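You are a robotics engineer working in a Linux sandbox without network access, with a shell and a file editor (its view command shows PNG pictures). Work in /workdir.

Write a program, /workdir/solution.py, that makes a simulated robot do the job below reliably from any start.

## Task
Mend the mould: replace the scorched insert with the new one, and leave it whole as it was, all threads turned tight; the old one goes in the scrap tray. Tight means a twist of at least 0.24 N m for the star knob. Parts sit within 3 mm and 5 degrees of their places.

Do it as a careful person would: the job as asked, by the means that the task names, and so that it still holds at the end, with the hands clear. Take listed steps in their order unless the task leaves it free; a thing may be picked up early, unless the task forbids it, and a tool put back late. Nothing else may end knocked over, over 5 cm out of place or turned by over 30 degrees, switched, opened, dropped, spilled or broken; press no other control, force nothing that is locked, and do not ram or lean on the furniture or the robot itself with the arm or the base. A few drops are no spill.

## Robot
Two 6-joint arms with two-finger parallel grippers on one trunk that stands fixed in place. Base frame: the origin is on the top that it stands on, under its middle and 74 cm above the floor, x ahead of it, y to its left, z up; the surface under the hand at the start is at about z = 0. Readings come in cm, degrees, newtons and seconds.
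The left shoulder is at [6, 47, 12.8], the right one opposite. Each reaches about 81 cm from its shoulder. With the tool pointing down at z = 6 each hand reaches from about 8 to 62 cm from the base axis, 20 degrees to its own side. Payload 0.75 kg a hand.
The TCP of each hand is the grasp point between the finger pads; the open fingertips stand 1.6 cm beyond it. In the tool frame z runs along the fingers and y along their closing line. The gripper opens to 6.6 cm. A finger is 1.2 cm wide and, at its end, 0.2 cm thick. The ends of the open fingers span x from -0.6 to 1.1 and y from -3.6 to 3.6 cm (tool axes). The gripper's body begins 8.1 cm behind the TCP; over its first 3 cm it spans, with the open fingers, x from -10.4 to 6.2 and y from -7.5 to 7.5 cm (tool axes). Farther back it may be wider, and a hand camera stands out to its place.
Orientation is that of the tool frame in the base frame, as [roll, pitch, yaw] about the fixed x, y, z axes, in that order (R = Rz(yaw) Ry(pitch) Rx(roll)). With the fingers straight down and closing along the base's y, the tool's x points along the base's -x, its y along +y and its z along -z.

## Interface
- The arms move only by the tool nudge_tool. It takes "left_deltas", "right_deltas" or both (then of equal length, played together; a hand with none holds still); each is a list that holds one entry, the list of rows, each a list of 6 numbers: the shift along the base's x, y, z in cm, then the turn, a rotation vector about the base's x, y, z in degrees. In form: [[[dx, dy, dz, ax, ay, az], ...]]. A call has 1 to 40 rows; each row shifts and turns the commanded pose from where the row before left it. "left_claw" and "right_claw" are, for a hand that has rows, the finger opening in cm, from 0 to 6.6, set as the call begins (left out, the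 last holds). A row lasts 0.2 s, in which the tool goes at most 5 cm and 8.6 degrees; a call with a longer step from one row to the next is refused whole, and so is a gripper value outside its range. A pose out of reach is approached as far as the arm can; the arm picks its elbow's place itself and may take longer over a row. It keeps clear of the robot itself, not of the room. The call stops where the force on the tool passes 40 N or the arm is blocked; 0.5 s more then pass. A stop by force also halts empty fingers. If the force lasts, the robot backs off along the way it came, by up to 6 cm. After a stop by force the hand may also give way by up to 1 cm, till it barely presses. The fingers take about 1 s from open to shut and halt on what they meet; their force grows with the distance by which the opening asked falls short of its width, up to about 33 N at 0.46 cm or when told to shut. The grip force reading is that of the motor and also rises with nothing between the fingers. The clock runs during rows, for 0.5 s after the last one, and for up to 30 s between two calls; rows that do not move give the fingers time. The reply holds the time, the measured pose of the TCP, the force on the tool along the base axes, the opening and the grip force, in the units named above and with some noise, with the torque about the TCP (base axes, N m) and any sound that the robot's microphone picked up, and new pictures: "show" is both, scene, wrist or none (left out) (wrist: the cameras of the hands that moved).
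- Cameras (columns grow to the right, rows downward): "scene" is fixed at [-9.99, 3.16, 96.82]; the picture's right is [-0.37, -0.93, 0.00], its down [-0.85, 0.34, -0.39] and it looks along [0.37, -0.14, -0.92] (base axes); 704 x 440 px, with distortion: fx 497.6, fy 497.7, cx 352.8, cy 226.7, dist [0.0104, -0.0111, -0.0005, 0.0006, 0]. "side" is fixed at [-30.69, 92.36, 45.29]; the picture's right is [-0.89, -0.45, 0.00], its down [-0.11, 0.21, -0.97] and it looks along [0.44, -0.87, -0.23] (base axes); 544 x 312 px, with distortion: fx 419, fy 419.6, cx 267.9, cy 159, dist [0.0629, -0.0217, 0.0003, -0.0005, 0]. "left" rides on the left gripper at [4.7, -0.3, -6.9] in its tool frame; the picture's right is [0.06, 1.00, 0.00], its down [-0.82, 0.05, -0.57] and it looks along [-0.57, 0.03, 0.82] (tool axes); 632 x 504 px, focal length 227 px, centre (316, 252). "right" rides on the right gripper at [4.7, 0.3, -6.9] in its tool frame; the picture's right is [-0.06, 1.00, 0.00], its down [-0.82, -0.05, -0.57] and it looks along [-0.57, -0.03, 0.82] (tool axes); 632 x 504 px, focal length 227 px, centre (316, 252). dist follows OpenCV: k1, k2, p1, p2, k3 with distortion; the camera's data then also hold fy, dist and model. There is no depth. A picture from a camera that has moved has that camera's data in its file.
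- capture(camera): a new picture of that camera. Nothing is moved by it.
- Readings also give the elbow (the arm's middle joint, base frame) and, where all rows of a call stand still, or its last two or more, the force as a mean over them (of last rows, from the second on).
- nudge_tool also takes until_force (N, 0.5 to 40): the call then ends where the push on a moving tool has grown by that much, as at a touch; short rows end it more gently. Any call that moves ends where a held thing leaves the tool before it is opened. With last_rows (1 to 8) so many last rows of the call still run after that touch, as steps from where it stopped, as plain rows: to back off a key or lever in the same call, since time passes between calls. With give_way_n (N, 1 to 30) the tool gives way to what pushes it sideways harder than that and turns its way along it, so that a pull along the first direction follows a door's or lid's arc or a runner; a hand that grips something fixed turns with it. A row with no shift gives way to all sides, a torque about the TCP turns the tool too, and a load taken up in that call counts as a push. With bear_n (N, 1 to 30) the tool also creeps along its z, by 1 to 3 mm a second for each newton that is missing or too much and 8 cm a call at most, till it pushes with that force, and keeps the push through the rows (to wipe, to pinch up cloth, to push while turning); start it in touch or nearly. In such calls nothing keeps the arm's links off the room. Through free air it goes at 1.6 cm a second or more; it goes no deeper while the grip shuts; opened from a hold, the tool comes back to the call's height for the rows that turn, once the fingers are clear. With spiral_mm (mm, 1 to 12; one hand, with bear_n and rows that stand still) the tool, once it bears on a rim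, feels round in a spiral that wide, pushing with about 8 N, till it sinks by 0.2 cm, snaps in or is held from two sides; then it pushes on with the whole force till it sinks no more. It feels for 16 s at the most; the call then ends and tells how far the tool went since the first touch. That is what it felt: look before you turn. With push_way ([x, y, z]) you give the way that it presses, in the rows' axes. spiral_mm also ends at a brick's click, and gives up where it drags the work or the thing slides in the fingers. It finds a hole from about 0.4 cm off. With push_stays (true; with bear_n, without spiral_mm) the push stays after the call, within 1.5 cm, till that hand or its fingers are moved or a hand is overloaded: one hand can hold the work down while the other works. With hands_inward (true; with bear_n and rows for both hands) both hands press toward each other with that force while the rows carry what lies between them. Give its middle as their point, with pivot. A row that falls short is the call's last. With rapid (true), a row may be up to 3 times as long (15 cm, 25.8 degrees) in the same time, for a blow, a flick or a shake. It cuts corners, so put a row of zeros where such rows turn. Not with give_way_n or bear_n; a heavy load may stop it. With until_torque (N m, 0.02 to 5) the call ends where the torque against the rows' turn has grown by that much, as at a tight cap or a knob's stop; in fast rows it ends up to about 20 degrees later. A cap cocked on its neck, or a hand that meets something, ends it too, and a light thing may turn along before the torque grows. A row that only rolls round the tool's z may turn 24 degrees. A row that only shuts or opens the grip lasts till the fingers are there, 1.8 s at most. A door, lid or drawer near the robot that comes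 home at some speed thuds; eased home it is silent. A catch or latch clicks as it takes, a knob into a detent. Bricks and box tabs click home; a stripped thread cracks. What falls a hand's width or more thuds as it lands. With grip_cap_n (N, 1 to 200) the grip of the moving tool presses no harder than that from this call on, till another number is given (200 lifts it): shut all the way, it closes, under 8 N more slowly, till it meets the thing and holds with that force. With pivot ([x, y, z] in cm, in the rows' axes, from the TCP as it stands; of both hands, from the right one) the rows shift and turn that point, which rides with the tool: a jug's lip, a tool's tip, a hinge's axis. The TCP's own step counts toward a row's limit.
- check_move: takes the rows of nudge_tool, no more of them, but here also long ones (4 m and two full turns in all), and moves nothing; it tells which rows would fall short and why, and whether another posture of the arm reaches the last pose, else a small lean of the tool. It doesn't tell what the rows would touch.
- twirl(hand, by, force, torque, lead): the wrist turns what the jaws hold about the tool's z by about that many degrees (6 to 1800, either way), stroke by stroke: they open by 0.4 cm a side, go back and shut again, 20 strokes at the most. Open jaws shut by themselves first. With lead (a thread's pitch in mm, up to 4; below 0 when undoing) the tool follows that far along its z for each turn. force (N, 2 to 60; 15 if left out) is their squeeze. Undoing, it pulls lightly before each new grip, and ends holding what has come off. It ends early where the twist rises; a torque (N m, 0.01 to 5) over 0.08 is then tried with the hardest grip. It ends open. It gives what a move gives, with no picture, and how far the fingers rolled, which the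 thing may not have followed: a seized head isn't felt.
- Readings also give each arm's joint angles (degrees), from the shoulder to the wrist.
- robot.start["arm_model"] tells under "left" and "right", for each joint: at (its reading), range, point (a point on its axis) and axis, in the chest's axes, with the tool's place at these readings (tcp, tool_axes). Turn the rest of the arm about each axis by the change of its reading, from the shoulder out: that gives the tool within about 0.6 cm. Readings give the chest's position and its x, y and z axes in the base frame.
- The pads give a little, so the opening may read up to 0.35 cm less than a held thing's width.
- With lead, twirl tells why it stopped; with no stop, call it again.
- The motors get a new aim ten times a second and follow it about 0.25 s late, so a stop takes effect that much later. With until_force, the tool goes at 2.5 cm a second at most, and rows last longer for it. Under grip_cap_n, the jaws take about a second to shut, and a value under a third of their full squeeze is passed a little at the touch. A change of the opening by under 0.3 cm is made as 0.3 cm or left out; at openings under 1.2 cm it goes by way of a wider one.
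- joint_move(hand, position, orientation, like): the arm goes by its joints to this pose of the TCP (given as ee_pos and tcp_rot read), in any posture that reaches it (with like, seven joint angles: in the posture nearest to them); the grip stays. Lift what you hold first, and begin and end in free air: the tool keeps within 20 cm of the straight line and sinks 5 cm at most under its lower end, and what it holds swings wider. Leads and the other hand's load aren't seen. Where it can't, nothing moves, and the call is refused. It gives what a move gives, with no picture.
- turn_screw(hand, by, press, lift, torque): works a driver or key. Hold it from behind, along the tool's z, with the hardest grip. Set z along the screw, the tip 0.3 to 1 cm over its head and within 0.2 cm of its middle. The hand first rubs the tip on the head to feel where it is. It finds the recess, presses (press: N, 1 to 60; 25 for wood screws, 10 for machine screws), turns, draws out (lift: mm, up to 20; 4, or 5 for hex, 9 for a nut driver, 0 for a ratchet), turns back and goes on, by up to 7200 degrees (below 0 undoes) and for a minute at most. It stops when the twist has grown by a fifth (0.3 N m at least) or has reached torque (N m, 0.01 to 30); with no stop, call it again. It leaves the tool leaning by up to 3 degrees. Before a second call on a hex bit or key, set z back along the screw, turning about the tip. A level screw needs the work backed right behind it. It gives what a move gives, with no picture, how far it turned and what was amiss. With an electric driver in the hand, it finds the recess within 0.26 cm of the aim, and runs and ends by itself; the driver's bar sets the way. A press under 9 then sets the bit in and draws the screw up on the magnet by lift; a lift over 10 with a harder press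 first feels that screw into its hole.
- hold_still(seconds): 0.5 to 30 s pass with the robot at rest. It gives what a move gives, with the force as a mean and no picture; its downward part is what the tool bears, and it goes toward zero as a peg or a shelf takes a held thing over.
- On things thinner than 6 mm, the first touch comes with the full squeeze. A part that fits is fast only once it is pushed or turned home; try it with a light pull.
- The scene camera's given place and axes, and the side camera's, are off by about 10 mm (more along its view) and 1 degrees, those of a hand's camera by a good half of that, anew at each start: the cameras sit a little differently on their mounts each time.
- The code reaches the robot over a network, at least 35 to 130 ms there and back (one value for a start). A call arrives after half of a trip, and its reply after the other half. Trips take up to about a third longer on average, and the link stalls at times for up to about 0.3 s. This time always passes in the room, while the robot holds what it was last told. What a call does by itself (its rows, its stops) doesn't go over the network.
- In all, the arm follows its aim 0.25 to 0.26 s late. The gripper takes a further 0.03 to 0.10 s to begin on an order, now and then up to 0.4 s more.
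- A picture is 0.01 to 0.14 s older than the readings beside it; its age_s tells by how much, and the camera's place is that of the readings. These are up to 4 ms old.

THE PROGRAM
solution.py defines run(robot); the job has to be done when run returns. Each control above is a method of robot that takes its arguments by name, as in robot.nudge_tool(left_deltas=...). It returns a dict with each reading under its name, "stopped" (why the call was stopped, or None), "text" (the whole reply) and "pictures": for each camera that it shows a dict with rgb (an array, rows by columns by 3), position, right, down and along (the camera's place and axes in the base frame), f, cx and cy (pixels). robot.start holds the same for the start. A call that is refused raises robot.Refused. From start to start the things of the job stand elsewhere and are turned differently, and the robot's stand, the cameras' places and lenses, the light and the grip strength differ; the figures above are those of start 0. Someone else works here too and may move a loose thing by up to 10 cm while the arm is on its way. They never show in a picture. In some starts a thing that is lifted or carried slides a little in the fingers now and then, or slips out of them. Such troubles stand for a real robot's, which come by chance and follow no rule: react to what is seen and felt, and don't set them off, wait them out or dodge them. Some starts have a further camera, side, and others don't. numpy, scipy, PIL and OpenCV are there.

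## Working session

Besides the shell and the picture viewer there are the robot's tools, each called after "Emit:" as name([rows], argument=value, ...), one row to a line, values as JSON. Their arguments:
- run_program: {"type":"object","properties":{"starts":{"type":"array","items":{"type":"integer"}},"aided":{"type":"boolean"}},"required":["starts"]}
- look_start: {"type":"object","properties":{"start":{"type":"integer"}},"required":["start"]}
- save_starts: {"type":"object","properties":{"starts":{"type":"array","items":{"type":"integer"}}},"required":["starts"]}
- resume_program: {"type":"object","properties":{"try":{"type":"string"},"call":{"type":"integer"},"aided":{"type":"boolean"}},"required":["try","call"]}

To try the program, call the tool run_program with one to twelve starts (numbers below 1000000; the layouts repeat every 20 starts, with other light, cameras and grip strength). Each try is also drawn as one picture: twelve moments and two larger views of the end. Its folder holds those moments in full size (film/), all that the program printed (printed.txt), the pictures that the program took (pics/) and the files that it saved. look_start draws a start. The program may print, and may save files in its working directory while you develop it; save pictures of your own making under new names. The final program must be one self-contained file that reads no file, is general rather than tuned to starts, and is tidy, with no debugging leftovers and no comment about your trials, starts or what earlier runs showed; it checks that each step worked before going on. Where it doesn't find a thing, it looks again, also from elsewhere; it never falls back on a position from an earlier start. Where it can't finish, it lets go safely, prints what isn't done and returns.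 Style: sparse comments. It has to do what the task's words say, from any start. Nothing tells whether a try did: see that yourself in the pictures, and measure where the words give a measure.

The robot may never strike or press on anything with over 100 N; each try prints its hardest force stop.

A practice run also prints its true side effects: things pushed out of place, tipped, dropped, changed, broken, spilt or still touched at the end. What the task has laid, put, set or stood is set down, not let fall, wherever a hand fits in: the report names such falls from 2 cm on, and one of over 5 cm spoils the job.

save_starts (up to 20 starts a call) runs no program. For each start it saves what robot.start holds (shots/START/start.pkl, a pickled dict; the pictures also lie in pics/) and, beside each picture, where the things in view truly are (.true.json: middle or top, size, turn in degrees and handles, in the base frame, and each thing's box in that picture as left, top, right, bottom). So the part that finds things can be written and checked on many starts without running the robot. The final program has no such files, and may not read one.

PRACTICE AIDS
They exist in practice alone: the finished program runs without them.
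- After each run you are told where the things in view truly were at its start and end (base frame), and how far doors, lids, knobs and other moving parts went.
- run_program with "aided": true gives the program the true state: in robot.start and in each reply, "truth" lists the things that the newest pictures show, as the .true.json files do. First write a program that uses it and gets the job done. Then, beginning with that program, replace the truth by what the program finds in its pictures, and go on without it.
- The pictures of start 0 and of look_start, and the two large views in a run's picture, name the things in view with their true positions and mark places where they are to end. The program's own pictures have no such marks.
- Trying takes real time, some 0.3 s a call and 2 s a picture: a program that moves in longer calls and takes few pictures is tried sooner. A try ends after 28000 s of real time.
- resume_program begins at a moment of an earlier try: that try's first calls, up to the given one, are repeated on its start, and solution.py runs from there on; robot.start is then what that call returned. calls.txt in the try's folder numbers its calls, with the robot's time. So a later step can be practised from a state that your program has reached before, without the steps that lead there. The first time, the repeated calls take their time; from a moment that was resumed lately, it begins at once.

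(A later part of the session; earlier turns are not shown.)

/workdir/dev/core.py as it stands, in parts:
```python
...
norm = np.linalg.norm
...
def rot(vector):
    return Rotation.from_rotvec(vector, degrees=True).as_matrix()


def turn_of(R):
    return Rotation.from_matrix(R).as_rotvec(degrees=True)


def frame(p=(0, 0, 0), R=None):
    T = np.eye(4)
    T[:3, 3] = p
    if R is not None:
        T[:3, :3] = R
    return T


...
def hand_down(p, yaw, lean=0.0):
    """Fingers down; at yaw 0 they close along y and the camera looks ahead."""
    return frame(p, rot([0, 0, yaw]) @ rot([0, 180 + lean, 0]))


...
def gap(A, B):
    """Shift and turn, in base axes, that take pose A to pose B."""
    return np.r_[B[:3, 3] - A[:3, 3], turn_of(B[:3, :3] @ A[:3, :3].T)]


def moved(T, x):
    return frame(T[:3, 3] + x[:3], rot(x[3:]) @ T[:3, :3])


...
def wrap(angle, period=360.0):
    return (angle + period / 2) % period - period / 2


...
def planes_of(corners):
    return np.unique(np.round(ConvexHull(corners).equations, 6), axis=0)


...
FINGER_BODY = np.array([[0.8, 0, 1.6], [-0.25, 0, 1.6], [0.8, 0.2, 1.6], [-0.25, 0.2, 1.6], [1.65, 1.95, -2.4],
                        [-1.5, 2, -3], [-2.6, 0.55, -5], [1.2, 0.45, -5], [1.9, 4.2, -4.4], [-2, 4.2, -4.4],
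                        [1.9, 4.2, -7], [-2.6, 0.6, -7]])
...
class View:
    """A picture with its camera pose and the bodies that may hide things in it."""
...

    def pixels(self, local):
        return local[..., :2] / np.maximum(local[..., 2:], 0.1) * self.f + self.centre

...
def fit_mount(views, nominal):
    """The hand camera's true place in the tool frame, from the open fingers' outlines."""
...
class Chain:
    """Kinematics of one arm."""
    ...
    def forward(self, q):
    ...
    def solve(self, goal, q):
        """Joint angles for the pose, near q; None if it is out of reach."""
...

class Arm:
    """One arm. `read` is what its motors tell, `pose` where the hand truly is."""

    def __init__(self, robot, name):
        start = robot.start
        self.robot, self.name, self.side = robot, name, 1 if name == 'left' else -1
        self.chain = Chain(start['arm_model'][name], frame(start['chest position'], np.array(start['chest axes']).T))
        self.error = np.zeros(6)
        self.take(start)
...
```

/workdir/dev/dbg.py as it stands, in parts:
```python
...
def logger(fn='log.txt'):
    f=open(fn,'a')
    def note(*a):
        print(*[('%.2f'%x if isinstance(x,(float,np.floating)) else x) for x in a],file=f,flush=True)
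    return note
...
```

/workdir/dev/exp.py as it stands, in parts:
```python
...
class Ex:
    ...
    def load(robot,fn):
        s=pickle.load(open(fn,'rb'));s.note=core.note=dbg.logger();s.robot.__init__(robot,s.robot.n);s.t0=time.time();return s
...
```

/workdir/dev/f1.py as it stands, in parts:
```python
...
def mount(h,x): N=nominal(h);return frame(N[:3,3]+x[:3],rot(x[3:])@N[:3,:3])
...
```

View /workdir/m1.png

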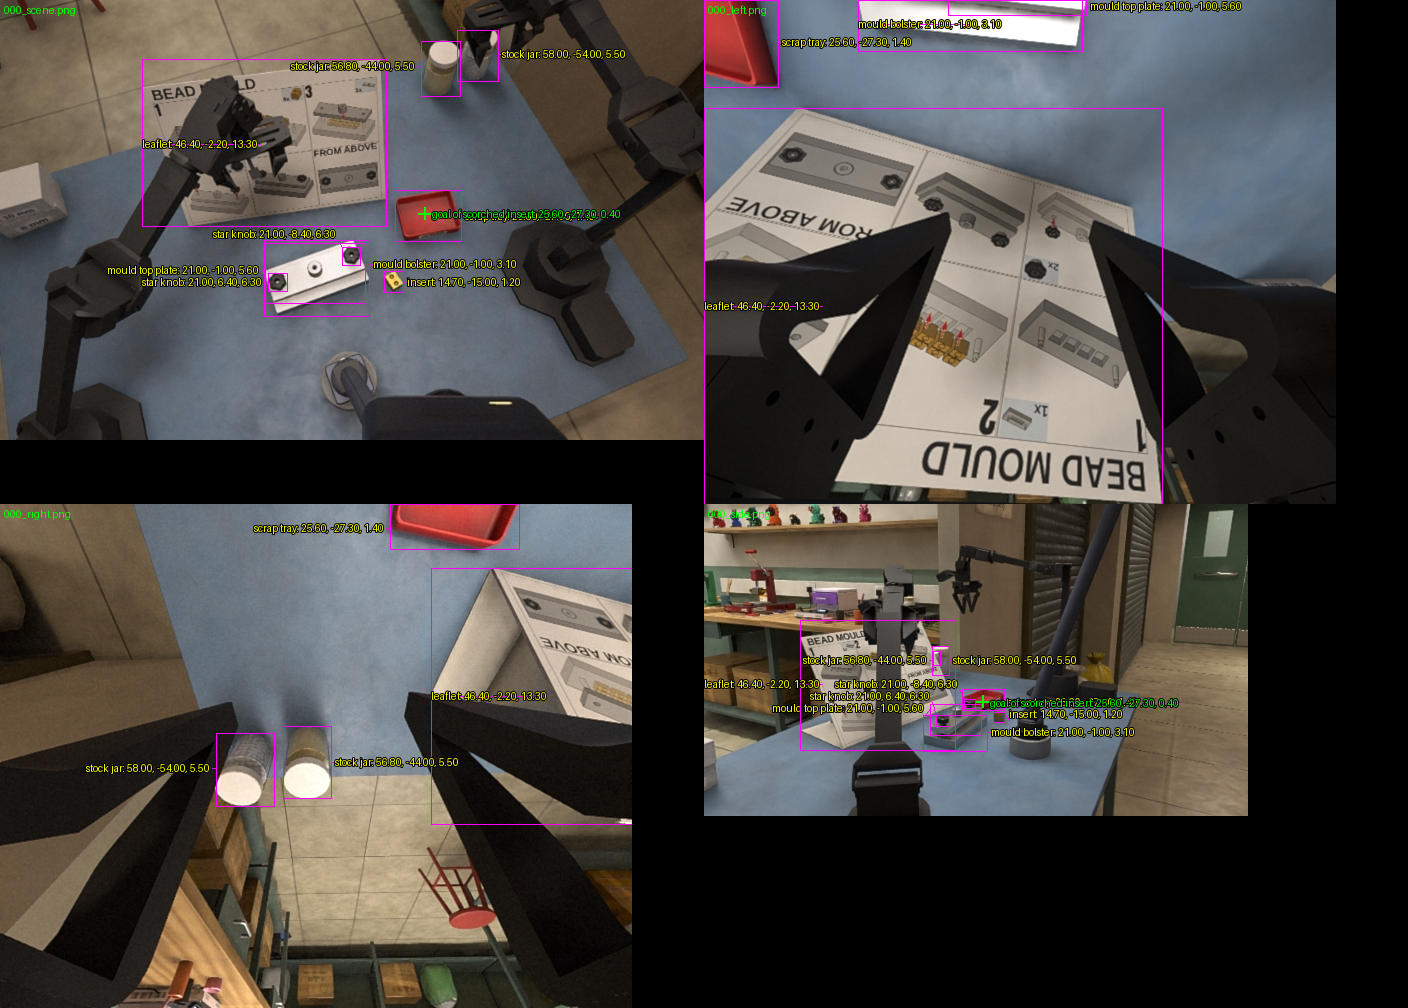

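View /workdir/m2.png

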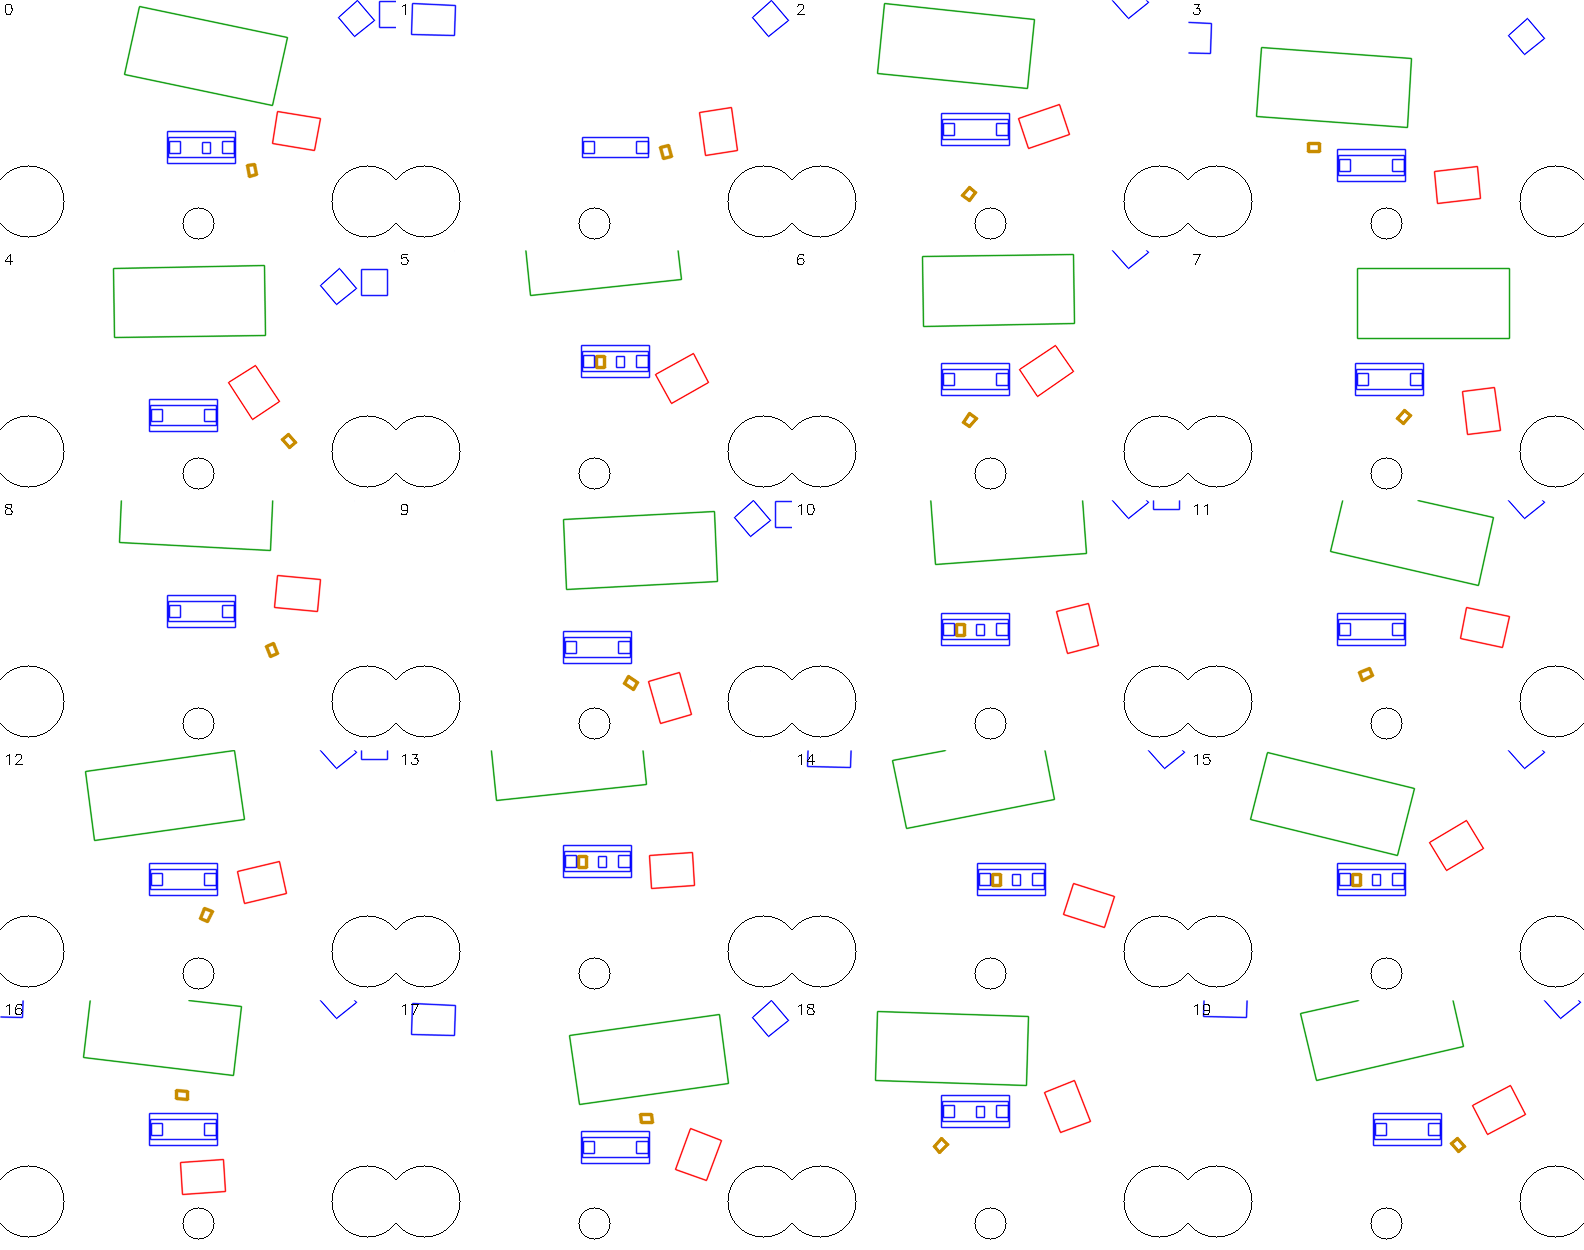

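```bash
cd /workdir; wc -l runs/01*/log.txt runs/00[89]*/log.txt; grep -v settle runs/011_start0/log.txt | cut -c1-210 | head -90
```

```text
   47 runs/010_start0/log.txt
  179 runs/011_start0/log.txt
  161 runs/012_start0/log.txt
  127 runs/013_start0/log.txt
   96 runs/014_start1/log.txt
  108 runs/008_start0/log.txt
   73 runs/009_start0/log.txt
  791 total
loc right [ 0.02 -0.35  0.25 -0.22  1.14  1.53] 0.51 115 pose [ -6.29 -13.86   9.45]
loc right [-0.01 -0.39  0.26 -0.27  0.99  1.3 ] 0.43 167 pose [ -6.29 -14.05   4.97]
grip pose [ -6.32 -14.05   2.88] yaw 100.80 z-axis [0.15 0.14] w 2.96 F [-0.09 -0.43  3.06] [0.22, -0.06, -0.04] 22.40 None 517.20
loc right [ 0.02 -0.33  0.25 -0.    1.05  1.65] 0.57 88 pose [-0.04 -1.28 10.43]
   T [21.0, -2.4, 8.8] 91.00 1
CHECK held call 321 real 15.97
loc right [ 0.06 -0.32  0.22 -0.04  1.12  1.68] 0.53 77 pose [ 0.05 -1.37  7.1 ]
   T [21.1, -2.4, 5.5] 90.00 0
low 0.33 pose [-0.15 -1.35  6.7 ] yaw 89.87 z-axis [-0.12  0.34] w 2.96 F [0.65 1.17 0.82] [0.13, -0.01, 0.02] 22.50 None 530.50
low 0.57 pose [-0.05 -1.41  6.45] yaw 89.78 z-axis [-0.22 -0.16] w 2.96 F [-3.28 -8.1  -2.08] [0.21, -0.02, -0.09] 22.60 None 531.70
low 0.20 pose [-0.01 -1.35  6.25] yaw 90.17 z-axis [-0.12  0.15] w 2.96 F [0.37 1.67 1.62] [-0.13, 0.08, -0.01] 22.30 None 532.90
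low 0.09 pose [ 0.11 -1.46  6.11] yaw 90.28 z-axis [ 0.18 -0.15] w 2.96 F [0.82 1.49 1.73] [-0.12, 0.09, -0.04] 22.60 None 534.10
low 0.25 pose [-0.   -1.47  5.7 ] yaw 89.87 z-axis [-0.02  0.14] w 2.96 F [0.7  0.72 0.85] [-0.12, 0.0, 0.02] 22.10 None 535.40
low 0.53 pose [ 0.08 -1.26  5.4 ] yaw 89.87 z-axis [-0.02  0.04] w 2.96 F [-2.87 -8.44 -1.73] [0.12, -0.01, 0.0] 22.10 None 536.60
low 1.24 pose [ 0.09 -1.22  5.39] yaw 90.17 z-axis [0.18 0.35] w 2.96 F [3.26 8.81 2.42] [-0.08, 0.05, -0.01] 22.70 None 537.80
low 0.31 pose [-0.01 -1.37  5.21] yaw 89.77 z-axis [0.18 0.14] w 2.96 F [1.94 4.39 1.42] [-0.08, 0.08, -0.03] 22.30 None 539.00
low 0.14 pose [ 0.02 -1.36  4.94] yaw 89.87 z-axis [-0.02  0.34] w 2.96 F [0.41 1.71 1.55] [0.21, 0.01, -0.05] 21.80 None 540.20
low 0.03 pose [ 0.02 -1.36  4.89] yaw 89.97 z-axis [-0.12  0.35] w 2.96 F [0.23 1.23 2.17] [-0.03, 0.02, -0.07] 22.80 None 541.50
low -0.01 pose [-0.02 -1.33  4.69] yaw 90.17 z-axis [0.18 0.15] w 2.96 F [0.61 1.71 2.25] [-0.02, 0.13, -0.11] 22.60 None 542.70
low 0.01 pose [-0.02 -1.34  4.24] yaw 89.78 z-axis [-0.02 -0.06] w 2.96 F [-0.09  3.16  1.95] [-0.08, 0.05, -0.01] 22.10 None 543.90
low -0.24 pose [-0.02 -1.35  4.24] yaw 89.78 z-axis [-0.02 -0.06] w 2.96 F [-0.56  4.66 11.17] [-0.19, -0.1, -0.2] 22.50 None 545.20
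loc right [ 0.05 -0.3   0.22 -0.09  1.12  1.63] 0.52 65 pose [-0.02 -1.33  4.24]
   T [21.0, -2.4, 2.7] 90.00 0
out pose [-0.03 -1.33  4.24] yaw 89.83 z-axis [-0.02 -0.11] w 2.96 F [1.  8.4 4.5] [-0.02, -0.06, -0.14] 22.60 None 547.30
out pose [-0.03 -1.34  4.25] yaw 89.83 z-axis [-0.02 -0.11] w 2.96 F [ 0.1  3.7 -6.5] [0.46, -0.2, -0.12] 22.20 None 548.30
out pose [-0.05 -1.4   4.42] yaw 90.13 z-axis [-0.22 -0.5 ] w 2.96 F [-0.9  4.7 -7.2] [0.5, -0.16, -0.07] 23.20 None 549.30
out pose [-0.07 -1.55  4.51] yaw 90.14 z-axis [-0.42 -1.  ] w 2.96 F [ 0.7  6.5 -8.1] [0.55, -0.18, -0.05] 22.60 None 550.30
out pose [-0.05 -1.57  4.89] yaw 90.24 z-axis [-0.51 -1.5 ] w 2.96 F [ 0.3  4.5 -7. ] [0.44, -0.15, -0.02] 22.80 None 551.30
out pose [-0.06 -1.56  5.08] yaw 90.24 z-axis [-0.61 -1.7 ] w 2.96 F [ 1.5  6.5 -7.5] [0.42, -0.12, -0.07] 22.90 None 552.40
out pose [-0.07 -1.88  5.44] yaw 90.34 z-axis [-0.8 -2.7] w 2.96 F [ 0.4  3.4 -4.2] [0.19, 0.0, -0.03] 21.90 None 553.40
out pose [-0.12 -2.1   5.59] yaw 90.33 z-axis [-1.  -3.2] w 2.96 F [ 0.3  1.  -6.1] [0.22, -0.03, -0.02] 22.50 None 554.40
out pose [-0.12 -2.14  6.15] yaw 90.33 z-axis [-1.  -3.2] w 2.96 F [-0.9 -0.2 -4.5] [0.16, 0.02, -0.04] 22.80 None 555.40
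out pose [-0.06 -2.08  6.62] yaw 90.23 z-axis [-1.  -3.2] w 2.96 F [-0.1 -0.5 -5.4] [0.15, 0.01, -0.03] 22.30 None 556.50
out pose [-0.01 -2.03  7.14] yaw 90.23 z-axis [-1.  -3.2] w 2.96 F [-0.1  0.1 -4.1] [0.18, -0.05, 0.01] 22.70 None 557.50
   
sync lag [-0.15  1.89 -0.29  0.02  0.49 -0.38]
loc right [ 0.09 -0.16  0.24  0.21  1.14  1.62] 0.52 77 pose [ 0.19 -1.24  7.24]
   T [21.2, -2.4, 5.6] 90.00 3
low 0.36 pose [ 0.19 -1.44  6.77] yaw 90.13 z-axis [ 0.16 -0.2 ] w 2.96 F [0.25 0.95 1.31] [-0.12, 0.05, 0.02] 22.70 None 567.80
low 0.30 pose [ 0.19 -1.39  6.55] yaw 90.22 z-axis [0.16 0.  ] w 2.96 F [0.67 1.23 1.76] [-0.17, 0.08, -0.03] 22.70 None 569.00
low 0.30 pose [ 0.08 -1.37  6.3 ] yaw 90.02 z-axis [-0.14 -0.  ] w 2.96 F [0.65 1.76 2.09] [-0.22, -0.02, 0.01] 21.90 None 570.20
low 0.31 pose [ 0.15 -1.44  6.04] yaw 89.93 z-axis [-0.14 -0.1 ] w 2.96 F [0.34 1.48 1.62] [-0.17, -0.03, 0.01] 22.80 None 571.50
low 0.36 pose [ 0.19 -1.39  5.73] yaw 89.92 z-axis [-0.04  0.19] w 2.96 F [0.81 1.52 1.53] [-0.15, 0.09, -0.02] 22.30 None 572.70
low 0.33 pose [ 0.15 -1.4   5.47] yaw 89.92 z-axis [-0.04  0.29] w 2.96 F [0.68 1.3  1.71] [-0.14, 0.11, 0.0] 22.70 None 573.90
low 0.38 pose [ 0.18 -1.33  5.44] yaw 89.92 z-axis [-0.04  0.19] w 2.96 F [-2.83 -9.27  2.06] [0.08, -0.02, 0.02] 22.80 None 575.10
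low -0.16 pose [ 0.17 -1.3   5.43] yaw 89.92 z-axis [0.46 0.09] w 2.96 F [-0.04 -0.55 10.64] [-0.3, -0.09, -0.07] 22.60 None 576.40
loc right [ 0.11 -0.14  0.24  0.02  1.15  1.57] 0.54 70 pose [ 0.18 -1.28  5.43]
   T [21.2, -2.5, 3.8] 90.00 2
   right joints allow a turn about the tool's z of: [190.0, -150.0] | the right tool went since the first touch: [-0.17, -0.14, -1.17] | stopped in row 2 (right hand): it sank and bears again, or is held from t
spiral pose [ 0.02 -1.43  4.27] yaw 90.68 z-axis [-0.15 -0.38] w 2.96 F [-2.87 -3.3   9.38] [-0.12, 0.03, -0.01] 22.20 stopped in row 2 (right hand): it sank and bears again, or is held from two sides; the comm
loc right [ 0.1  -0.1   0.22 -0.01  1.19  1.5 ] 0.53 66 pose [ 0.01 -1.39  4.25]
   T [21.0, -2.6, 2.7] 90.00 1
out pose [ 0.   -1.39  4.26] yaw 90.60 z-axis [-0.18 -0.42] w 2.96 F [-1.   1.1 -3.3] [0.27, -0.1, 0.01] 23.10 None 589.60
out pose [-0.04 -1.37  4.43] yaw 90.61 z-axis [-0.18 -0.62] w 2.96 F [ 0.5  3.9 -6.6] [0.35, -0.11, -0.06] 23.10 None 590.60
out pose [-0.05 -1.37  4.62] yaw 90.61 z-axis [-0.28 -0.82] w 2.96 F [ 2.   5.4 -8.1] [0.41, -0.11, -0.04] 22.60 None 591.90
out pose [-0.03 -1.37  4.84] yaw 90.61 z-axis [-0.27 -1.12] w 2.96 F [ 1.7  6.4 -8.9] [0.42, -0.17, -0.02] 22.00 None 592.90
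out pose [-0.04 -1.38  5.25] yaw 90.52 z-axis [-0.37 -1.42] w 2.96 F [ 2.5  4.5 -8.1] [0.4, -0.14, -0.03] 22.00 None 593.90
out pose [-0.11 -1.66  5.7 ] yaw 90.52 z-axis [-0.57 -2.12] w 2.96 F [-0.5  0.5 -5.9] [0.15, -0.05, -0.04] 22.60 None 594.90
out pose [-0.1  -1.66  6.11] yaw 90.52 z-axis [-0.57 -2.12] w 2.96 F [ 0.4  0.8 -4.5] [0.19, -0.01, -0.04] 22.10 None 595.90
out pose [-0.1  -1.66  6.63] yaw 90.52 z-axis [-0.57 -2.12] w 2.96 F [-0.6 -0.4 -5.5] [0.16, -0.03, -0.03] 22.60 None 597.00
out pose [-0.06 -1.63  7.1 ] yaw 90.52 z-axis [-0.57 -2.02] w 2.96 F [ 0.5  1.9 -4.8] [0.18, -0.01, -0.01] 22.40 None 598.00
   
sync lag [ 0.01  1.92  0.18 -0.09 -0.1  -0.04]
loc right [ 0.11 -0.07  0.22 -0.02  1.1   1.59] 0.53 76 pose [-0.   -1.21  7.31]
   T [21.0, -2.5, 5.8] 90.00 2
low 0.30 pose [-0.09 -1.35  6.31] yaw 90.00 z-axis [-0.4  -0.83] w 2.96 F [0.29 1.66 1.83] [-0.15, 0.07, -0.03] 22.40 None 605.30
low 2.19 pose [ 0.07 -1.23  6.07] yaw 89.80 z-axis [ 0.   -0.14] w 2.96 F [ 2.12  7.41 -2.53] [0.08, 0.04, -0.03] 22.70 None 606.50
low 1.83 pose [ 0.03 -1.31  5.85] yaw 90.00 z-axis [ 0.1  -0.13] w 2.96 F [ 3.27  8.42 -1.27] [-0.13, 0.11, -0.06] 22.10 None 607.70
low 0.39 pose [-0.06 -1.26  5.36] yaw 90.29 z-axis [-0.2  -0.03] w 2.96 F [-0.33 -0.61  0.74] [-0.03, 0.03, -0.02] 21.90 None 608.90
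low 0.25 pose [ 0.02 -1.33  5.21] yaw 90.20 z-axis [-0.2  -0.13] w 2.96 F [ 0.46 -0.1   8.86] [-0.25, 0.25, 0.09] 22.30 None 610.20
loc right [ 0.09 -0.06  0.2  -0.01  1.16  1.56] 0.55 69 pose [ 0.02 -1.35  5.13]
   T [21.0, -2.6, 3.6] 90.00 2
   right joints allow a turn about the tool's z of: [190.0, -160.0] | the right tool went since the first touch: [-0.08, 0.03, 0.01]
spiral pose [-0.07 -1.3   4.25] yaw 90.16 z-axis [0.64 0.08] w 2.92 F [ 3.2  -0.99  9.29] [-0.45, 0.26, -0.05] 21.40 None 629.10
loc right [ 0.12 -0.06  0.2  -0.1   1.18  1.54] 0.53 65 pose [-0.05 -1.3   4.26]
   T [20.9, -2.6, 2.7] 90.00 1
out pose [-0.05 -1.3   4.26] yaw 90.13 z-axis [0.62 0.09] w 2.92 F [ 5.8 -1.2  3.8] [-0.21, -0.02, -0.08] 23.00 None 631.20
out pose [-0.05 -1.3   4.26] yaw 90.14 z-axis [ 0.62 -0.01] w 2.96 F [ 5.3 -3.2 -4. ] [0.18, -0.23, -0.09] 23.00 None 632.20
out pose [-0.04 -1.33  4.41] yaw 90.15 z-axis [ 0.52 -0.31] w 2.96 F [ 6.3 -2.  -7.4] [0.32, -0.27, -0.07] 22.40 None 633.20
out pose [-0.05 -1.32  4.66] yaw 90.15 z-axis [ 0.42 -0.51] w 2.96 F [ 6.3  0.2 -7.4] [0.33, -0.3, -0.04] 22.40 None 634.30
out pose [-0.06 -1.34  4.86] yaw 90.26 z-axis [ 0.42 -0.81] w 2.96 F [ 6.6  2.2 -8.3] [0.34, -0.28, -0.08] 22.80 None 635.30
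out pose [-0.09 -1.32  5.1 ] yaw 90.26 z-axis [ 0.32 -1.01] w 2.96 F [ 7.   4.1 -9.4] [0.4, -0.3, -0.06] 22.00 None 636.30
out pose [-1.12 -1.33  5.45] yaw 90.95 z-axis [-0.66 -1.71] w 2.96 F [ 0.1  1.4 -5.3] [0.15, -0.12, 0.04] 22.10 None 637.40
out pose [-1.17 -1.41  5.81] yaw 90.95 z-axis [-0.75 -2.01] w 2.96 F [-0.4 -0.6 -5.8] [0.14, -0.14, 0.0] 22.40 None 638.40
out pose [-1.15 -1.32  6.34] yaw 90.95 z-axis [-0.65 -1.91] w 2.96 F [ 0.5 -0.7 -5.1] [0.13, -0.11, -0.02] 23.00 None 639.40
out pose [-1.16 -1.39  6.81] yaw 90.95 z-axis [-0.75 -2.01] w 2.96 F [-0.5 -0.4 -5.9] [0.18, -0.09, 0.03] 22.70 None 640.40
out pose [-1.15 -1.29  7.35] yaw 90.95 z-axis [-0.65 -1.91] w 2.96 F [-0.5 -0.2 -5.3] [0.16, -0.08, 0.0] 22.70 None 641.50
   
sync lag [ 0.13  1.62 -0.2   0.11  0.3   0.16]
loc right [ 0.14 -0.04  0.22 -0.12  1.2   1.59] 0.53 77 pose [-0.18 -1.59  7.13]
```

```bash
cd /workdir; cat runs/013_start0/solution.py; python3 -c "
import pickle
d=pickle.load(open('shots/0/start.pkl','rb'));print(d.keys());print({k:v for k,v in d['pictures']['scene'].items() if k!='rgb'});print(d['arm_model']['left'])
for s in range(20):
    d=pickle.load(open(f'shots/{s}/start.pkl','rb'));p=d['pictures']['scene'];print(s,list(d['pictures']),p['rgb'].shape,p['position'],[round(x,2) for x in p['along']],p['f'],p.get('dist'),d['left_ee_pos'],d['right_ee_pos'])
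"
```

```text
import sys;sys.path.insert(0,'/workdir/dev')
from exp import *
def run(robot):
    E=Ex.load(robot,'/workdir/runs/012_start0/ck_plateon.pkl');E.M=upright(20.93,-1.0);M=E.M[:3,3]
    a=E.L;p=np.array([14.1,20.1,0])
    def T(n='star knob'):
        for t in a.reply['truth']:
            if t['name']==n and norm(np.array(t['centre'][:2])-a.pose[:2,3])<3: E.note('   T',t['centre'],t['yaw'],t['tilt'],t['foot_top_z'])
    E.loc(a,BOL+PL)
    a.go(hand_down(p+[0,0,12],-8));a.go(hand_down(p+[0,0,5],-8));E.snap(a,a.look(),'k0')
    a.settle(hand_down(p+[0,0,2.35],-8));E.snap(a,a.look(),'k1')
    a.claw(0,rows=1,grip_cap_n=20);E.state(a,'grip');E.snap(a,a.look(),'k2')
    k=M+[0,7.4,0]
    a.go(hand_down(p+[0,0,11.5],-8),hand_down(k+[0,0,11],60));E.snap(a,E.loc(a,BOL+PL),'k3');T()
    rng=np.random.default_rng(0)
    goal=hand_down(k+[0,0,9.2],60);q0=a.chain.solve(a.reading_for(goal),a.q)-(a.lag_up+a.lag_down)/2
    off=np.array([.8,-3.5,-1.2,.8,1,1])*np.array([1,1,1,1,1,1])
    for mode,fr in (('fast',[0]),('slow',[.5,.25,.1,.04,0]),('lin',np.arange(9,-1,-1)/10)):
        for i in range(7):
            d=rng.uniform(-.15,.15,6)*(i>1)
            a.play_rows([a.chain.forward(q0+off)[0]],still=0)
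            a.play_rows([a.chain.forward(q0+d+off*f)[0] for f in fr],still=1)
            E.note(mode,a.q-q0-d,d)
    a.aimed=q0+d
    a.settle(hand_down(k+[0,0,9.0],60));E.snap(a,E.loc(a,BOL+PL),'k4');T()
    a.settle(hand_down(k+[0,0,8.8],60))
    E.check('knobover')
    for i in range(8):
        a.play_rows([shifted(a.command,[0,0,-.25])],still=2);E.state(a,'down')
        if a.force[2]>6: break
    E.snap(a,a.look(),'k5');T()
    for i in range(11):
        if i: a.claw(0,rows=1,grip_cap_n=20)
        if i<8: E.roll(a,-240,still=2);E.state(a,'turned')
        else:
            for j in range(20):
                E.roll(a,-12,still=2);E.state(a,'t%d'%j)
                if abs(a.reply['left_moment'][2])>.4: break
            if j<19: a.look();T();break
        if i<3: a.look();T()
        a.claw(4.4,rows=1);E.roll(a,240)
        a.play_rows([shifted(a.command,[0,0,-0.083])],still=0);a.look();T()
    a.claw(4.4);E.state(a,'open');a.look();T();E.truth(a.reply,['mould bolster'])
    E.check('tight')
dict_keys(['stopped', 'text', 'time', 'left_ee_pos', 'left_tcp_rot', 'left_contact_force', 'left_moment', 'left_gripper_width', 'left_grip_force', 'left_joint angles', 'left_elbow', 'right_ee_pos', 'right_tcp_rot', 'right_contact_force', 'right_moment', 'right_gripper_width', 'right_grip_force', 'right_joint angles', 'right_elbow', 'chest position', 'chest axes', 'pictures', 'arm_model'])
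{'position': array([-9.99,  3.16, 96.82]), 'right': array([-0.3679, -0.9299,  0.    ]), 'down': array([-0.855 ,  0.3383, -0.3932]), 'along': array([ 0.3656, -0.1447, -0.9194]), 'f': 497.6, 'cx': 352.8, 'cy': 226.7, 'fy': 497.7, 'dist': array([ 0.0104, -0.0111, -0.0005,  0.0006,  0.    ]), 'model': 'radial', 'age_s': 0.115}
{'at': [55.73, 41.27, 0.01, 27.36, 0.02, 112.14, 55.67], 'range': [[-175.0, 175.0], [-104.0, 70.0], [0.0, 0.0], [2.0, 178.0], [-175.0, 175.0], [-105.0, 126.0], [-175.0, 175.0]], 'point': [[6.0, 47.0, -4.8], [6.0, 47.0, 0.0], [6.0, 47.0, 0.0], [19.66, 26.95, 18.62], [30.15, 11.55, 25.91], [35.39, 3.86, 29.55], [35.31, 3.97, 19.08]], 'axis': [[0.0, 0.0, -1.0], [0.8264, 0.563, 0.0], [0.0, 0.0, 0.0], [0.8264, 0.563, 0.0], [-0.5244, 0.7696, -0.3643], [0.8265, 0.5629, -0.0003], [0.0079, -0.011, 0.9999]], 'slides': [False, False, False, False, False, False, False], 'tcp': [35.24, 4.08, 9.58], 'tool_axes': [[-1.0, 0.0004, 0.0071], [0.0005, 0.9999, 0.011], [-0.0071, 0.011, -0.9999]]}
0 ['scene', 'right', 'left', 'side'] (440, 704, 3) [-9.99  3.16 96.82] [np.float64(0.37), np.float64(-0.14), np.float64(-0.92)] 497.6 [ 0.0104 -0.0111 -0.0005  0.0006  0.    ] [35.23, 4.07, 22.37] [39.63, -42.31, 29.09]
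1 ['scene', 'right', 'left', 'side'] (440, 704, 3) [ 18.58  13.12 110.63] [np.float64(-0.06), np.float64(-0.23), np.float64(-0.97)] 594.9 [ 0.0104 -0.0111 -0.0005  0.0006  0.    ] [39.56, 47.08, 20.49] [32.77, -38.43, 32.18]
2 ['scene', 'right', 'left', 'side'] (440, 704, 3) [ -3.29   7.06 100.4 ] [np.float64(0.16), np.float64(-0.01), np.float64(-0.99)] 500.9 [ 0.0104 -0.0111 -0.0005  0.0006  0.    ] [32.95, 13.11, 22.45] [33.67, -11.01, 22.45]
3 ['scene', 'right', 'left', 'side'] (440, 704, 3) [ -3.   -10.99  96.54] [np.float64(0.15), np.float64(0.15), np.float64(-0.98)] 426.6 [ 0.0104 -0.0111 -0.0005  0.0006  0.    ] [28.89, 20.53, 27.56] [34.37, -8.69, 22.41]
4 ['scene', 'right', 'left', 'side'] (440, 704, 3) [-3.860e+00  7.000e-02  9.829e+01] [np.float64(0.19), np.float64(-0.14), np.float64(-0.97)] 479.0 [ 0.0104 -0.0111 -0.0005  0.0006  0.    ] [34.55, 7.88, 22.42] [35.16, -28.64, 27.3]
5 ['scene', 'right', 'left', 'side'] (440, 704, 3) [-38.23  40.    35.28] [np.float64(0.76), np.float64(-0.61), np.float64(-0.2)] 601.9 [ 0.0104 -0.0111 -0.0005  0.0006  0.    ] [35.1, 4.83, 22.32] [34.49, -27.76, 26.24]
6 ['scene', 'right', 'left', 'side'] (440, 704, 3) [-2.59  2.45 94.13] [np.float64(0.21), np.float64(-0.01), np.float64(-0.98)] 525.7 [ 0.0104 -0.0111 -0.0005  0.0006  0.    ] [36.41, 20.68, 22.5] [27.66, -8.68, 27.47]
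7 ['scene', 'right', 'left', 'side'] (440, 704, 3) [-10.86   4.51  88.32] [np.float64(0.37), np.float64(-0.18), np.float64(-0.91)] 601.9 [ 0.0104 -0.0111 -0.0005  0.0006  0.    ] [35.26, 3.92, 22.28] [28.61, -20.89, 29.36]
8 ['scene', 'right', 'left', 'side'] (440, 704, 3) [ -9.34 -15.52  94.87] [np.float64(0.37), np.float64(0.04), np.float64(-0.93)] 528.9 [ 0.0104 -0.0111 -0.0005  0.0006  0.    ] [28.88, 2.34, 22.28] [38.72, -31.44, 22.59]
9 ['scene', 'right', 'left', 'side'] (440, 704, 3) [-2.46  3.8  96.67] [np.float64(0.14), np.float64(-0.27), np.float64(-0.95)] 589.7 [ 0.0104 -0.0111 -0.0005  0.0006  0.    ] [28.97, 1.39, 22.33] [30.56, -28.57, 33.55]
10 ['scene', 'right', 'left', 'side'] (440, 704, 3) [-64.13  68.4   40.5 ] [np.float64(0.73), np.float64(-0.66), np.float64(-0.19)] 601.9 [ 0.0104 -0.0111 -0.0005  0.0006  0.    ] [33.6, 11.36, 25.4] [32.08, -15.04, 22.53]
11 ['scene', 'right', 'left', 'side'] (440, 704, 3) [-11.58  -5.55  93.81] [np.float64(0.43), np.float64(0.01), np.float64(-0.9)] 601.9 [ 0.0104 -0.0111 -0.0005  0.0006  0.    ] [32.64, 13.74, 22.51] [33.26, -12.28, 22.47]
12 ['scene', 'right', 'left', 'side'] (440, 704, 3) [ 2.91 -4.21 95.49] [np.float64(0.16), np.float64(0.01), np.float64(-0.99)] 533.5 [ 0.0104 -0.0111 -0.0005  0.0006  0.    ] [31.81, 15.65, 22.5] [32.32, -14.55, 24.79]
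13 ['scene', 'right', 'left', 'side'] (440, 704, 3) [-60.53  65.13  39.03] [np.float64(0.77), np.float64(-0.61), np.float64(-0.17)] 601.9 [ 0.0104 -0.0111 -0.0005  0.0006  0.    ] [34.66, 7.36, 22.36] [36.48, -20.48, 22.49]
14 ['scene', 'right', 'left', 'side'] (440, 704, 3) [-41.68  45.87  36.84] [np.float64(0.72), np.float64(-0.67), np.float64(-0.21)] 601.9 [ 0.0104 -0.0111 -0.0005  0.0006  0.    ] [28.99, 1.26, 22.3] [35.47, -44.35, 27.12]
15 ['scene', 'right', 'left', 'side'] (440, 704, 3) [-48.38 -49.01  40.79] [np.float64(0.77), np.float64(0.59), np.float64(-0.25)] 601.9 [ 0.0104 -0.0111 -0.0005  0.0006  0.    ] [31.99, 15.21, 22.49] [32.38, -14.45, 26.94]
16 ['scene', 'right', 'left', 'side'] (440, 704, 3) [-10.62  12.7   94.11] [np.float64(0.32), np.float64(-0.04), np.float64(-0.95)] 526.8 [ 0.0104 -0.0111 -0.0005  0.0006  0.    ] [34.43, 23.79, 26.08] [33.75, -10.67, 22.4]
17 ['scene', 'right', 'left', 'side'] (440, 704, 3) [ 17.07  24.68 108.  ] [np.float64(-0.02), np.float64(-0.4), np.float64(-0.91)] 601.9 [ 0.0104 -0.0111 -0.0005  0.0006  0.    ] [39.66, 47.09, 28.55] [30.61, -34.01, 29.08]
18 ['scene', 'right', 'left', 'side'] (440, 704, 3) [-1.786e+01  1.200e-01  1.298e+02] [np.float64(0.3), np.float64(-0.01), np.float64(-0.95)] 601.9 [ 0.0104 -0.0111 -0.0005  0.0006  0.    ] [33.25, 12.19, 22.45] [34.09, -9.42, 22.38]
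19 ['scene', 'right', 'left', 'side'] (440, 704, 3) [ 16.84  -0.47 109.54] [np.float64(0.06), np.float64(-0.01), np.float64(-1.0)] 490.9 [ 0.0104 -0.0111 -0.0005  0.0006  0.    ] [39.64, 47.03, 24.22] [32.63, -39.99, 24.71]
```

```bash
cd /workdir; cp dev/core.py dev/core_old.py; python3 - <<'E'
s=open('dev/core.py').read()
i=s.index('class Arm:')
s=s[:i]+'''class Trouble(Exception):
    pass


class Arm:
    """One arm. `read` is what its motors tell, `pose` where the hand truly is."""
    PLAY = np.array([0.25, 1.9, 0.55, 0.15, 0.4, 0.3])
    LEAST_LAG, MOST_LAG = np.array([[-1.5, -3, -3, -1.5, -2, -1.5], [1.5, 9, 3, 1.5, 2, 1.5]])

    def __init__(self, robot, name):
        start = robot.start
        self.robot, self.name, self.side = robot, name, 1 if name == 'left' else -1
        self.chain = Chain(start['arm_model'][name], frame(start['chest position'], np.array(start['chest axes']).T))
        self.error = np.zeros(6)
        self.take(start)
        self.command, self.aimed, self.meant = self.read, self.q, self.q
        self.lag_up, self.lag_down = -self.PLAY / 2, self.PLAY / 2
        self.drag, self.weight, self.synced = {1: 5.0, -1: 2.5}, 0.0, False
        s = self.side
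        axes = np.array([[0.06 * s, 0.998, 0], [-0.8165, 0.049 * s, -0.5753], [-0.5742, 0.0345 * s, 0.818]]).T
        self.mount = frame([4.7, -0.3 * s, -6.87], Rotation.from_matrix(axes).as_matrix())

    def take(self, reply):
        value = lambda key: reply[self.name + '_' + key]
        self.reply = reply
        self.read = frame(value('ee_pos'), Rotation.from_euler('xyz', value('tcp_rot'), degrees=True).as_matrix())
        angles = np.array(value('joint angles'))[Chain.JOINTS]
        exact = self.chain.solve(self.read, angles)
        self.q = angles if exact is None else exact
        self.opening = value('gripper_width')
        self.force = np.array(reply.get(self.name + '_mean force', value('contact_force')))
        moment = np.array(value('moment'))
        self.twist = moment @ self.read[:3, 2]
        # The upward push as the shoulder feels it, free of the elbow's friction.
        lever = self.chain.forward(self.q)[1][:, 1]
        self.push = (lever[:3] @ self.force + np.radians(lever[3:]) @ moment * 100) / lever[2]
        return reply

    @property
    def pose(self):
        return moved(self.read, self.error)

    def reading_for(self, pose):
        return frame(pose[:3, 3] - self.error[:3], rot(-self.error[3:]) @ pose[:3, :3])

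    def look(self):
        reply = self.robot.nudge_tool(show='wrist', **{self.name + '_deltas': [[[0.0] * 6]]})
        view = View(self.take(reply)['pictures'][self.name])
        view.opening = self.opening
        view.place(self.pose, self.mount)
        return view

    def send(self, rows, claw=None, **options):
        if claw is not None:
            options[self.name + '_claw'] = float(claw)
        for k in range(0, len(rows), 40):
            self.take(self.robot.nudge_tool(**{self.name + '_deltas': [rows[k:k + 40]]}, **options))
            if self.reply['stopped']:
                note('stopped', self.reply['stopped'])
                self.command, self.aimed, self.meant, self.synced = self.read, self.q, self.q, False
                return False
        return True

    def play(self, poses, still=1, **options):
        """Command the readings in turn."""
        rows = []
        for pose in poses:
            step = gap(self.command, pose)
            n = int(max(norm(step[:3]) / 4.8, norm(step[3:]) / 8.3)) + 1
            rows += [list(map(float, step / n))] * n
            self.command = pose
        return self.send(rows + [[0.0] * 6] * still, **options)

    def sync(self):
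        """Make the commanded pose known again, in free air."""
        if not self.synced:
            aimed = self.q - (self.lag_up + self.lag_down) / 2
            T = self.chain.forward(aimed)[0]
            angles = Rotation.from_matrix(T[:3, :3]).as_euler('xyz', degrees=True)
            try:
                self.take(self.robot.joint_move(hand=self.name, position=T[:3, 3].tolist(), orientation=angles.tolist(),
                                                like=np.insert(aimed, 2, 0).tolist()))
                self.command, self.aimed, self.meant, self.synced = T, aimed, self.q, True
            except self.robot.Refused as e:
                note('sync refused', e)

    def reach(self, read, q):
        """Joint angles within their ranges for this reading, or None."""
        roll = turn_of(self.chain.forward(q)[0][:3, :3].T @ read[:3, :3])[2]
        q = self.chain.solve(read, q - [0, 0, 0, 0, 0, roll * self.side])
        if q is None:
            return None
        q = np.r_[q[:5], wrap(q[5])]
        return q if ((q > self.chain.limits[:, 0] + 2) & (q < self.chain.limits[:, 1] - 2)).all() else None

    def go(self, *goals, speed=2.0, blind=False, **options):
        """Move in straight lines through true poses, taking up each joint's play on the way.
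        A blind move goes on from the last goal, wherever the hand has got to."""
        q = before = self.meant if blind else self.q
        here, lag, poses = self.chain.forward(q)[0], q - self.aimed, []
        for goal in map(self.reading_for, goals):
            end = self.reach(goal, q)
            if end is None:
                raise Trouble('a place is out of reach')
            roll = np.array([0, 0, (q[5] - end[5]) * self.side])
            way = gap(here, goal @ frame(R=rot(-roll)))
            n = int(max(norm(way[:3]) / speed, (norm(way[3:]) + norm(roll)) / 7.5)) + 1
            for k in range(1, n + 1):
                after = self.chain.solve(moved(here, way * k / n) @ frame(R=rot(roll * k / n)), q)
                if after is None:
                    raise Trouble('a place is out of reach')
                last, q = after - q, after
                lag = lag + np.clip(abs(last) / 0.1, 0, 1) * (np.where(last > 0, self.lag_up, self.lag_down) - lag)
                poses.append(self.chain.forward(q - lag)[0])
            here = goal
        self.aimed, self.meant = q - lag, q
        done = self.play(poses, **options)
        if done and not blind:
            self.learn(self.q - before, last)
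        return done

    def learn(self, travel, last):
        """After a free move each joint rests at one end of its play, against its friction."""
        lag = np.clip(self.q - self.aimed, self.LEAST_LAG, self.MOST_LAG)
        far = abs(travel).max() > 6
        for j in range(6):
            way = np.sign(last[j]) if far and abs(last[j]) > 0.15 else np.sign(travel[j]) * (abs(travel[j]) > 0.2)
            near, other = (self.lag_up, self.lag_down) if way > 0 else (self.lag_down, self.lag_up)
            if way:
                change = (1.0 if j == 1 else 0.5) * (lag[j] - near[j])
                near[j] += change
                other[j] += change * (far or j != 1)
        self.lag_up, self.lag_down = np.minimum(self.lag_up, lag), np.maximum(self.lag_down, lag)
        excess = np.maximum(self.lag_down - self.lag_up - self.PLAY * [1.3, 1.7, 1.3, 1.3, 1.3, 1.3], 0)
        at_top = lag > (self.lag_up + self.lag_down) / 2
        self.lag_up, self.lag_down = self.lag_up + excess * at_top, self.lag_down - excess * ~at_top
        if abs(last[1]) > 0.3:
            way = -int(np.sign(last[1]))
            self.drag[way] = -way * (self.push + self.weight)
            note('drag', self.name, way, self.drag[way], 'r', norm(self.read[:2, 3] - [6, 47 * self.side]), 'z', self.read[2, 3], 'lag', lag, 'F', self.force)

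    def settle(self, goal, across=0.06, height=0.12, angle=0.8, tries=12):
        """Correct until the hand rests within the limits; the joints stick and slip."""
        for k in range(tries + 1):
            miss = gap(self.pose, goal)
            ease = 1 + max(0, k - 5) / 6
            if norm(miss[:2]) < across * ease and abs(miss[2]) < height * ease and norm(miss[3:]) < angle * ease:
                note('settled', self.name, k, miss)
                return True
            if k < tries:
                self.go(goal)
        note('unsettled', self.name, miss)
        return False

    def roll(self, by, step=23.5, **options):
        """Turn the last joint alone; positive is anticlockwise from above."""
        n, axis = int(abs(by) / step) + 1, -self.command[:3, 2]
        self.command = frame(self.command[:3, 3], rot(axis * by) @ self.command[:3, :3])
        change = np.r_[0, 0, 0, 0, 0, by * self.side]
        self.aimed, self.meant = self.aimed + change, self.meant + change
        return self.send([[0.0, 0.0, 0.0] + (axis * by / n).tolist()] * n + [[0.0] * 6], **options)

    def claw(self, opening):
        self.play([], claw=opening)
        return self.opening
'''
s=s.replace('''    def pixels(self, local):''','''    def place(self, tool, mount):
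        body = FINGER_BODY + [0, self.opening / 2, 0]
        self.tool, self.pose = tool, tool @ mount
        self.blocks = [(tool, planes_of(body * [1, s, 1])) for s in (1, -1)]

    def pixels(self, local):''')
open('dev/core.py','w').write(s)
E
cat > solution.py <<'E'
import sys;sys.path.insert(0,'/workdir/dev')
import core,dbg,pickle,lay
from core import *
def run(robot):
    note=core.note=dbg.logger();D={}
    L,R=Arm(robot,'left'),Arm(robot,'right')
    def keep(a,tag):
        v=a.look();D[a.name,tag]=dict(picture=a.reply['pictures'][a.name],read=a.read,opening=a.opening,truth=a.reply.get('truth'),mount=a.mount);return v
    park=lambda a:hand_down([18,a.side*33,20],-a.side*30)
    for a in (L,R):
        a.sync();note('sync',a.q-a.aimed)
        a.go(hand_down([22,a.side*33,22],0),hand_down([14,a.side*28,12],-a.side*40));v=[keep(a,'c0')];a.claw(5.2);v.append(keep(a,'c1'));a.claw(6.6)
        a.mount,m=fit_mount(v,a.mount);note('mount',a.mount[:3,3],m);a.go(park(a))
    for a in (L,R):
        a.go(hand_down([30,a.side*12,30],0),speed=3);keep(a,'s1')
        a.go(hand_down([16,a.side*12,30],0),speed=3);keep(a,'s0')
        c=[t['centre'] for k in D for t in D[k]['truth'] if t['name']=='mould top plate'][0]
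        k=np.array([c[0],c[1]+7.4*a.side,0])
        a.go(hand_down(k+[0,-3*a.side,15],0));keep(a,'m0')
        a.go(hand_down(k+[0,0,11.5],0));keep(a,'m1')
        a.go(hand_down(k+[0,0,11.5],-90*a.side));keep(a,'m2')
        a.go(hand_down(k+[0,0,15],0));a.go(park(a),speed=3)
    pickle.dump(D,open('D.pkl','wb'))
E
```

```text
(no output)
```

Emit:
run_program(starts=[43,45], aided=true)

```text
start 43: the program ran to its end; ended at 67 s after 38 calls; force stops 0; side effects: none; picture: runs/015_start43/film.png
truly, at the start (base frame, cm): insert middle [16.0, 8.2, 2.6], turned -90.0 degrees; insert middle [16.0, 5.4, 2.6], turned -90.0 degrees; insert middle [21.0, 19.9, 1.2], turned -179.0 degrees; insert middle [16.0, -0.2, 2.6], turned -90.0 degrees; mould top plate middle [16.0, 4.0, 5.6], turned -90.0 degrees; star knob middle [16.0, 11.4, 6.3], turned -90.0 degrees; star knob middle [16.0, -3.4, 6.3], turned -90.0 degrees; scorched insert middle [16.0, 2.6, 2.6], turned -90.0 degrees; scrap tray top [10.5, -19.9, 0.4], turned -84.0 degrees; leaflet middle [37.7, 14.4, 13.3], turned -94.0 degrees; mould bolster middle [16.0, 4.0, 3.1], turned -90.0 degrees; scrap tray middle [10.5, -19.9, 1.4], turned -84.0 degrees; stock jar middle [51.8, -39.0, 5.5], turned 130.0 degrees
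truly, at the end (base frame, cm): insert middle [16.0, 8.2, 2.6], turned -90.0 degrees; insert middle [16.0, 5.4, 2.6], turned -90.0 degrees; insert middle [21.0, 19.9, 1.2], turned -179.0 degrees; insert middle [16.0, -0.2, 2.6], turned -90.0 degrees; mould top plate middle [16.0, 4.0, 5.6], turned -90.0 degrees; star knob middle [16.0, 11.4, 6.3], turned -90.0 degrees; star knob middle [16.0, -3.4, 6.3], turned -90.0 degrees; scorched insert middle [16.0, 2.6, 2.6], turned -90.0 degrees; scrap tray top [10.5, -19.9, 0.4], turned -84.0 degrees; scrap tray middle [10.5, -19.9, 1.4], turned -84.0 degrees; leaflet middle [37.7, 14.4, 13.3], turned -94.0 degrees; mould bolster middle [16.0, 4.0, 3.1], turned -90.0 degrees; stock jar middle [51.8, -39.0, 5.5], turned 130.0 degrees; stock jar middle [53.0, -49.0, 5.5], turned 90.0 degrees; stock box middle [51.5, 54.6, 7.5], turned -92.0 degrees; stock box middle [51.5, 55.0, 2.5], turned -85.0 degrees

start 45: the program ran to its end; ended at 68 s after 38 calls; force stops 0; side effects: none; picture: runs/015_start45/film.png
truly, at the start (base frame, cm): insert middle [31.0, -1.8, 2.6], turned -90.0 degrees; insert middle [31.0, -4.6, 2.6], turned -90.0 degrees; insert middle [18.2, -10.9, 1.2], turned -13.0 degrees; insert middle [31.0, -10.2, 2.6], turned -90.0 degrees; mould top plate middle [31.0, -6.0, 5.6], turned -90.0 degrees; star knob middle [31.0, 1.4, 6.3], turned -90.0 degrees; star knob middle [31.0, -13.4, 6.3], turned -90.0 degrees; scorched insert middle [31.0, -7.4, 2.6], turned -90.0 degrees; scrap tray top [26.3, -24.5, 0.4], turned -61.0 degrees; scrap tray middle [26.3, -24.5, 1.4], turned -61.0 degrees; mould bolster middle [31.0, -6.0, 3.1], turned -90.0 degrees; leaflet middle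 [61.2, -2.3, 13.3], turned -84.0 degrees; stock jar middle [66.8, -49.0, 5.5], turned 130.0 degrees
truly, at the end (base frame, cm): insert middle [31.0, -1.8, 2.6], turned -90.0 degrees; insert middle [31.0, -4.6, 2.6], turned -90.0 degrees; insert middle [18.2, -10.9, 1.2], turned -13.0 degrees; insert middle [31.0, -10.2, 2.6], turned -90.0 degrees; mould top plate middle [31.0, -6.0, 5.6], turned -90.0 degrees; star knob middle [31.0, 1.4, 6.3], turned -90.0 degrees; star knob middle [31.0, -13.4, 6.3], turned -90.0 degrees; scorched insert middle [31.0, -7.4, 2.6], turned -90.0 degrees; scrap tray top [26.3, -24.5, 0.4], turned -61.0 degrees; scrap tray middle [26.3, -24.5, 1.4], turned -61.0 degrees; mould bolster middle [31.0, -6.0, 3.1], turned -90.0 degrees
```

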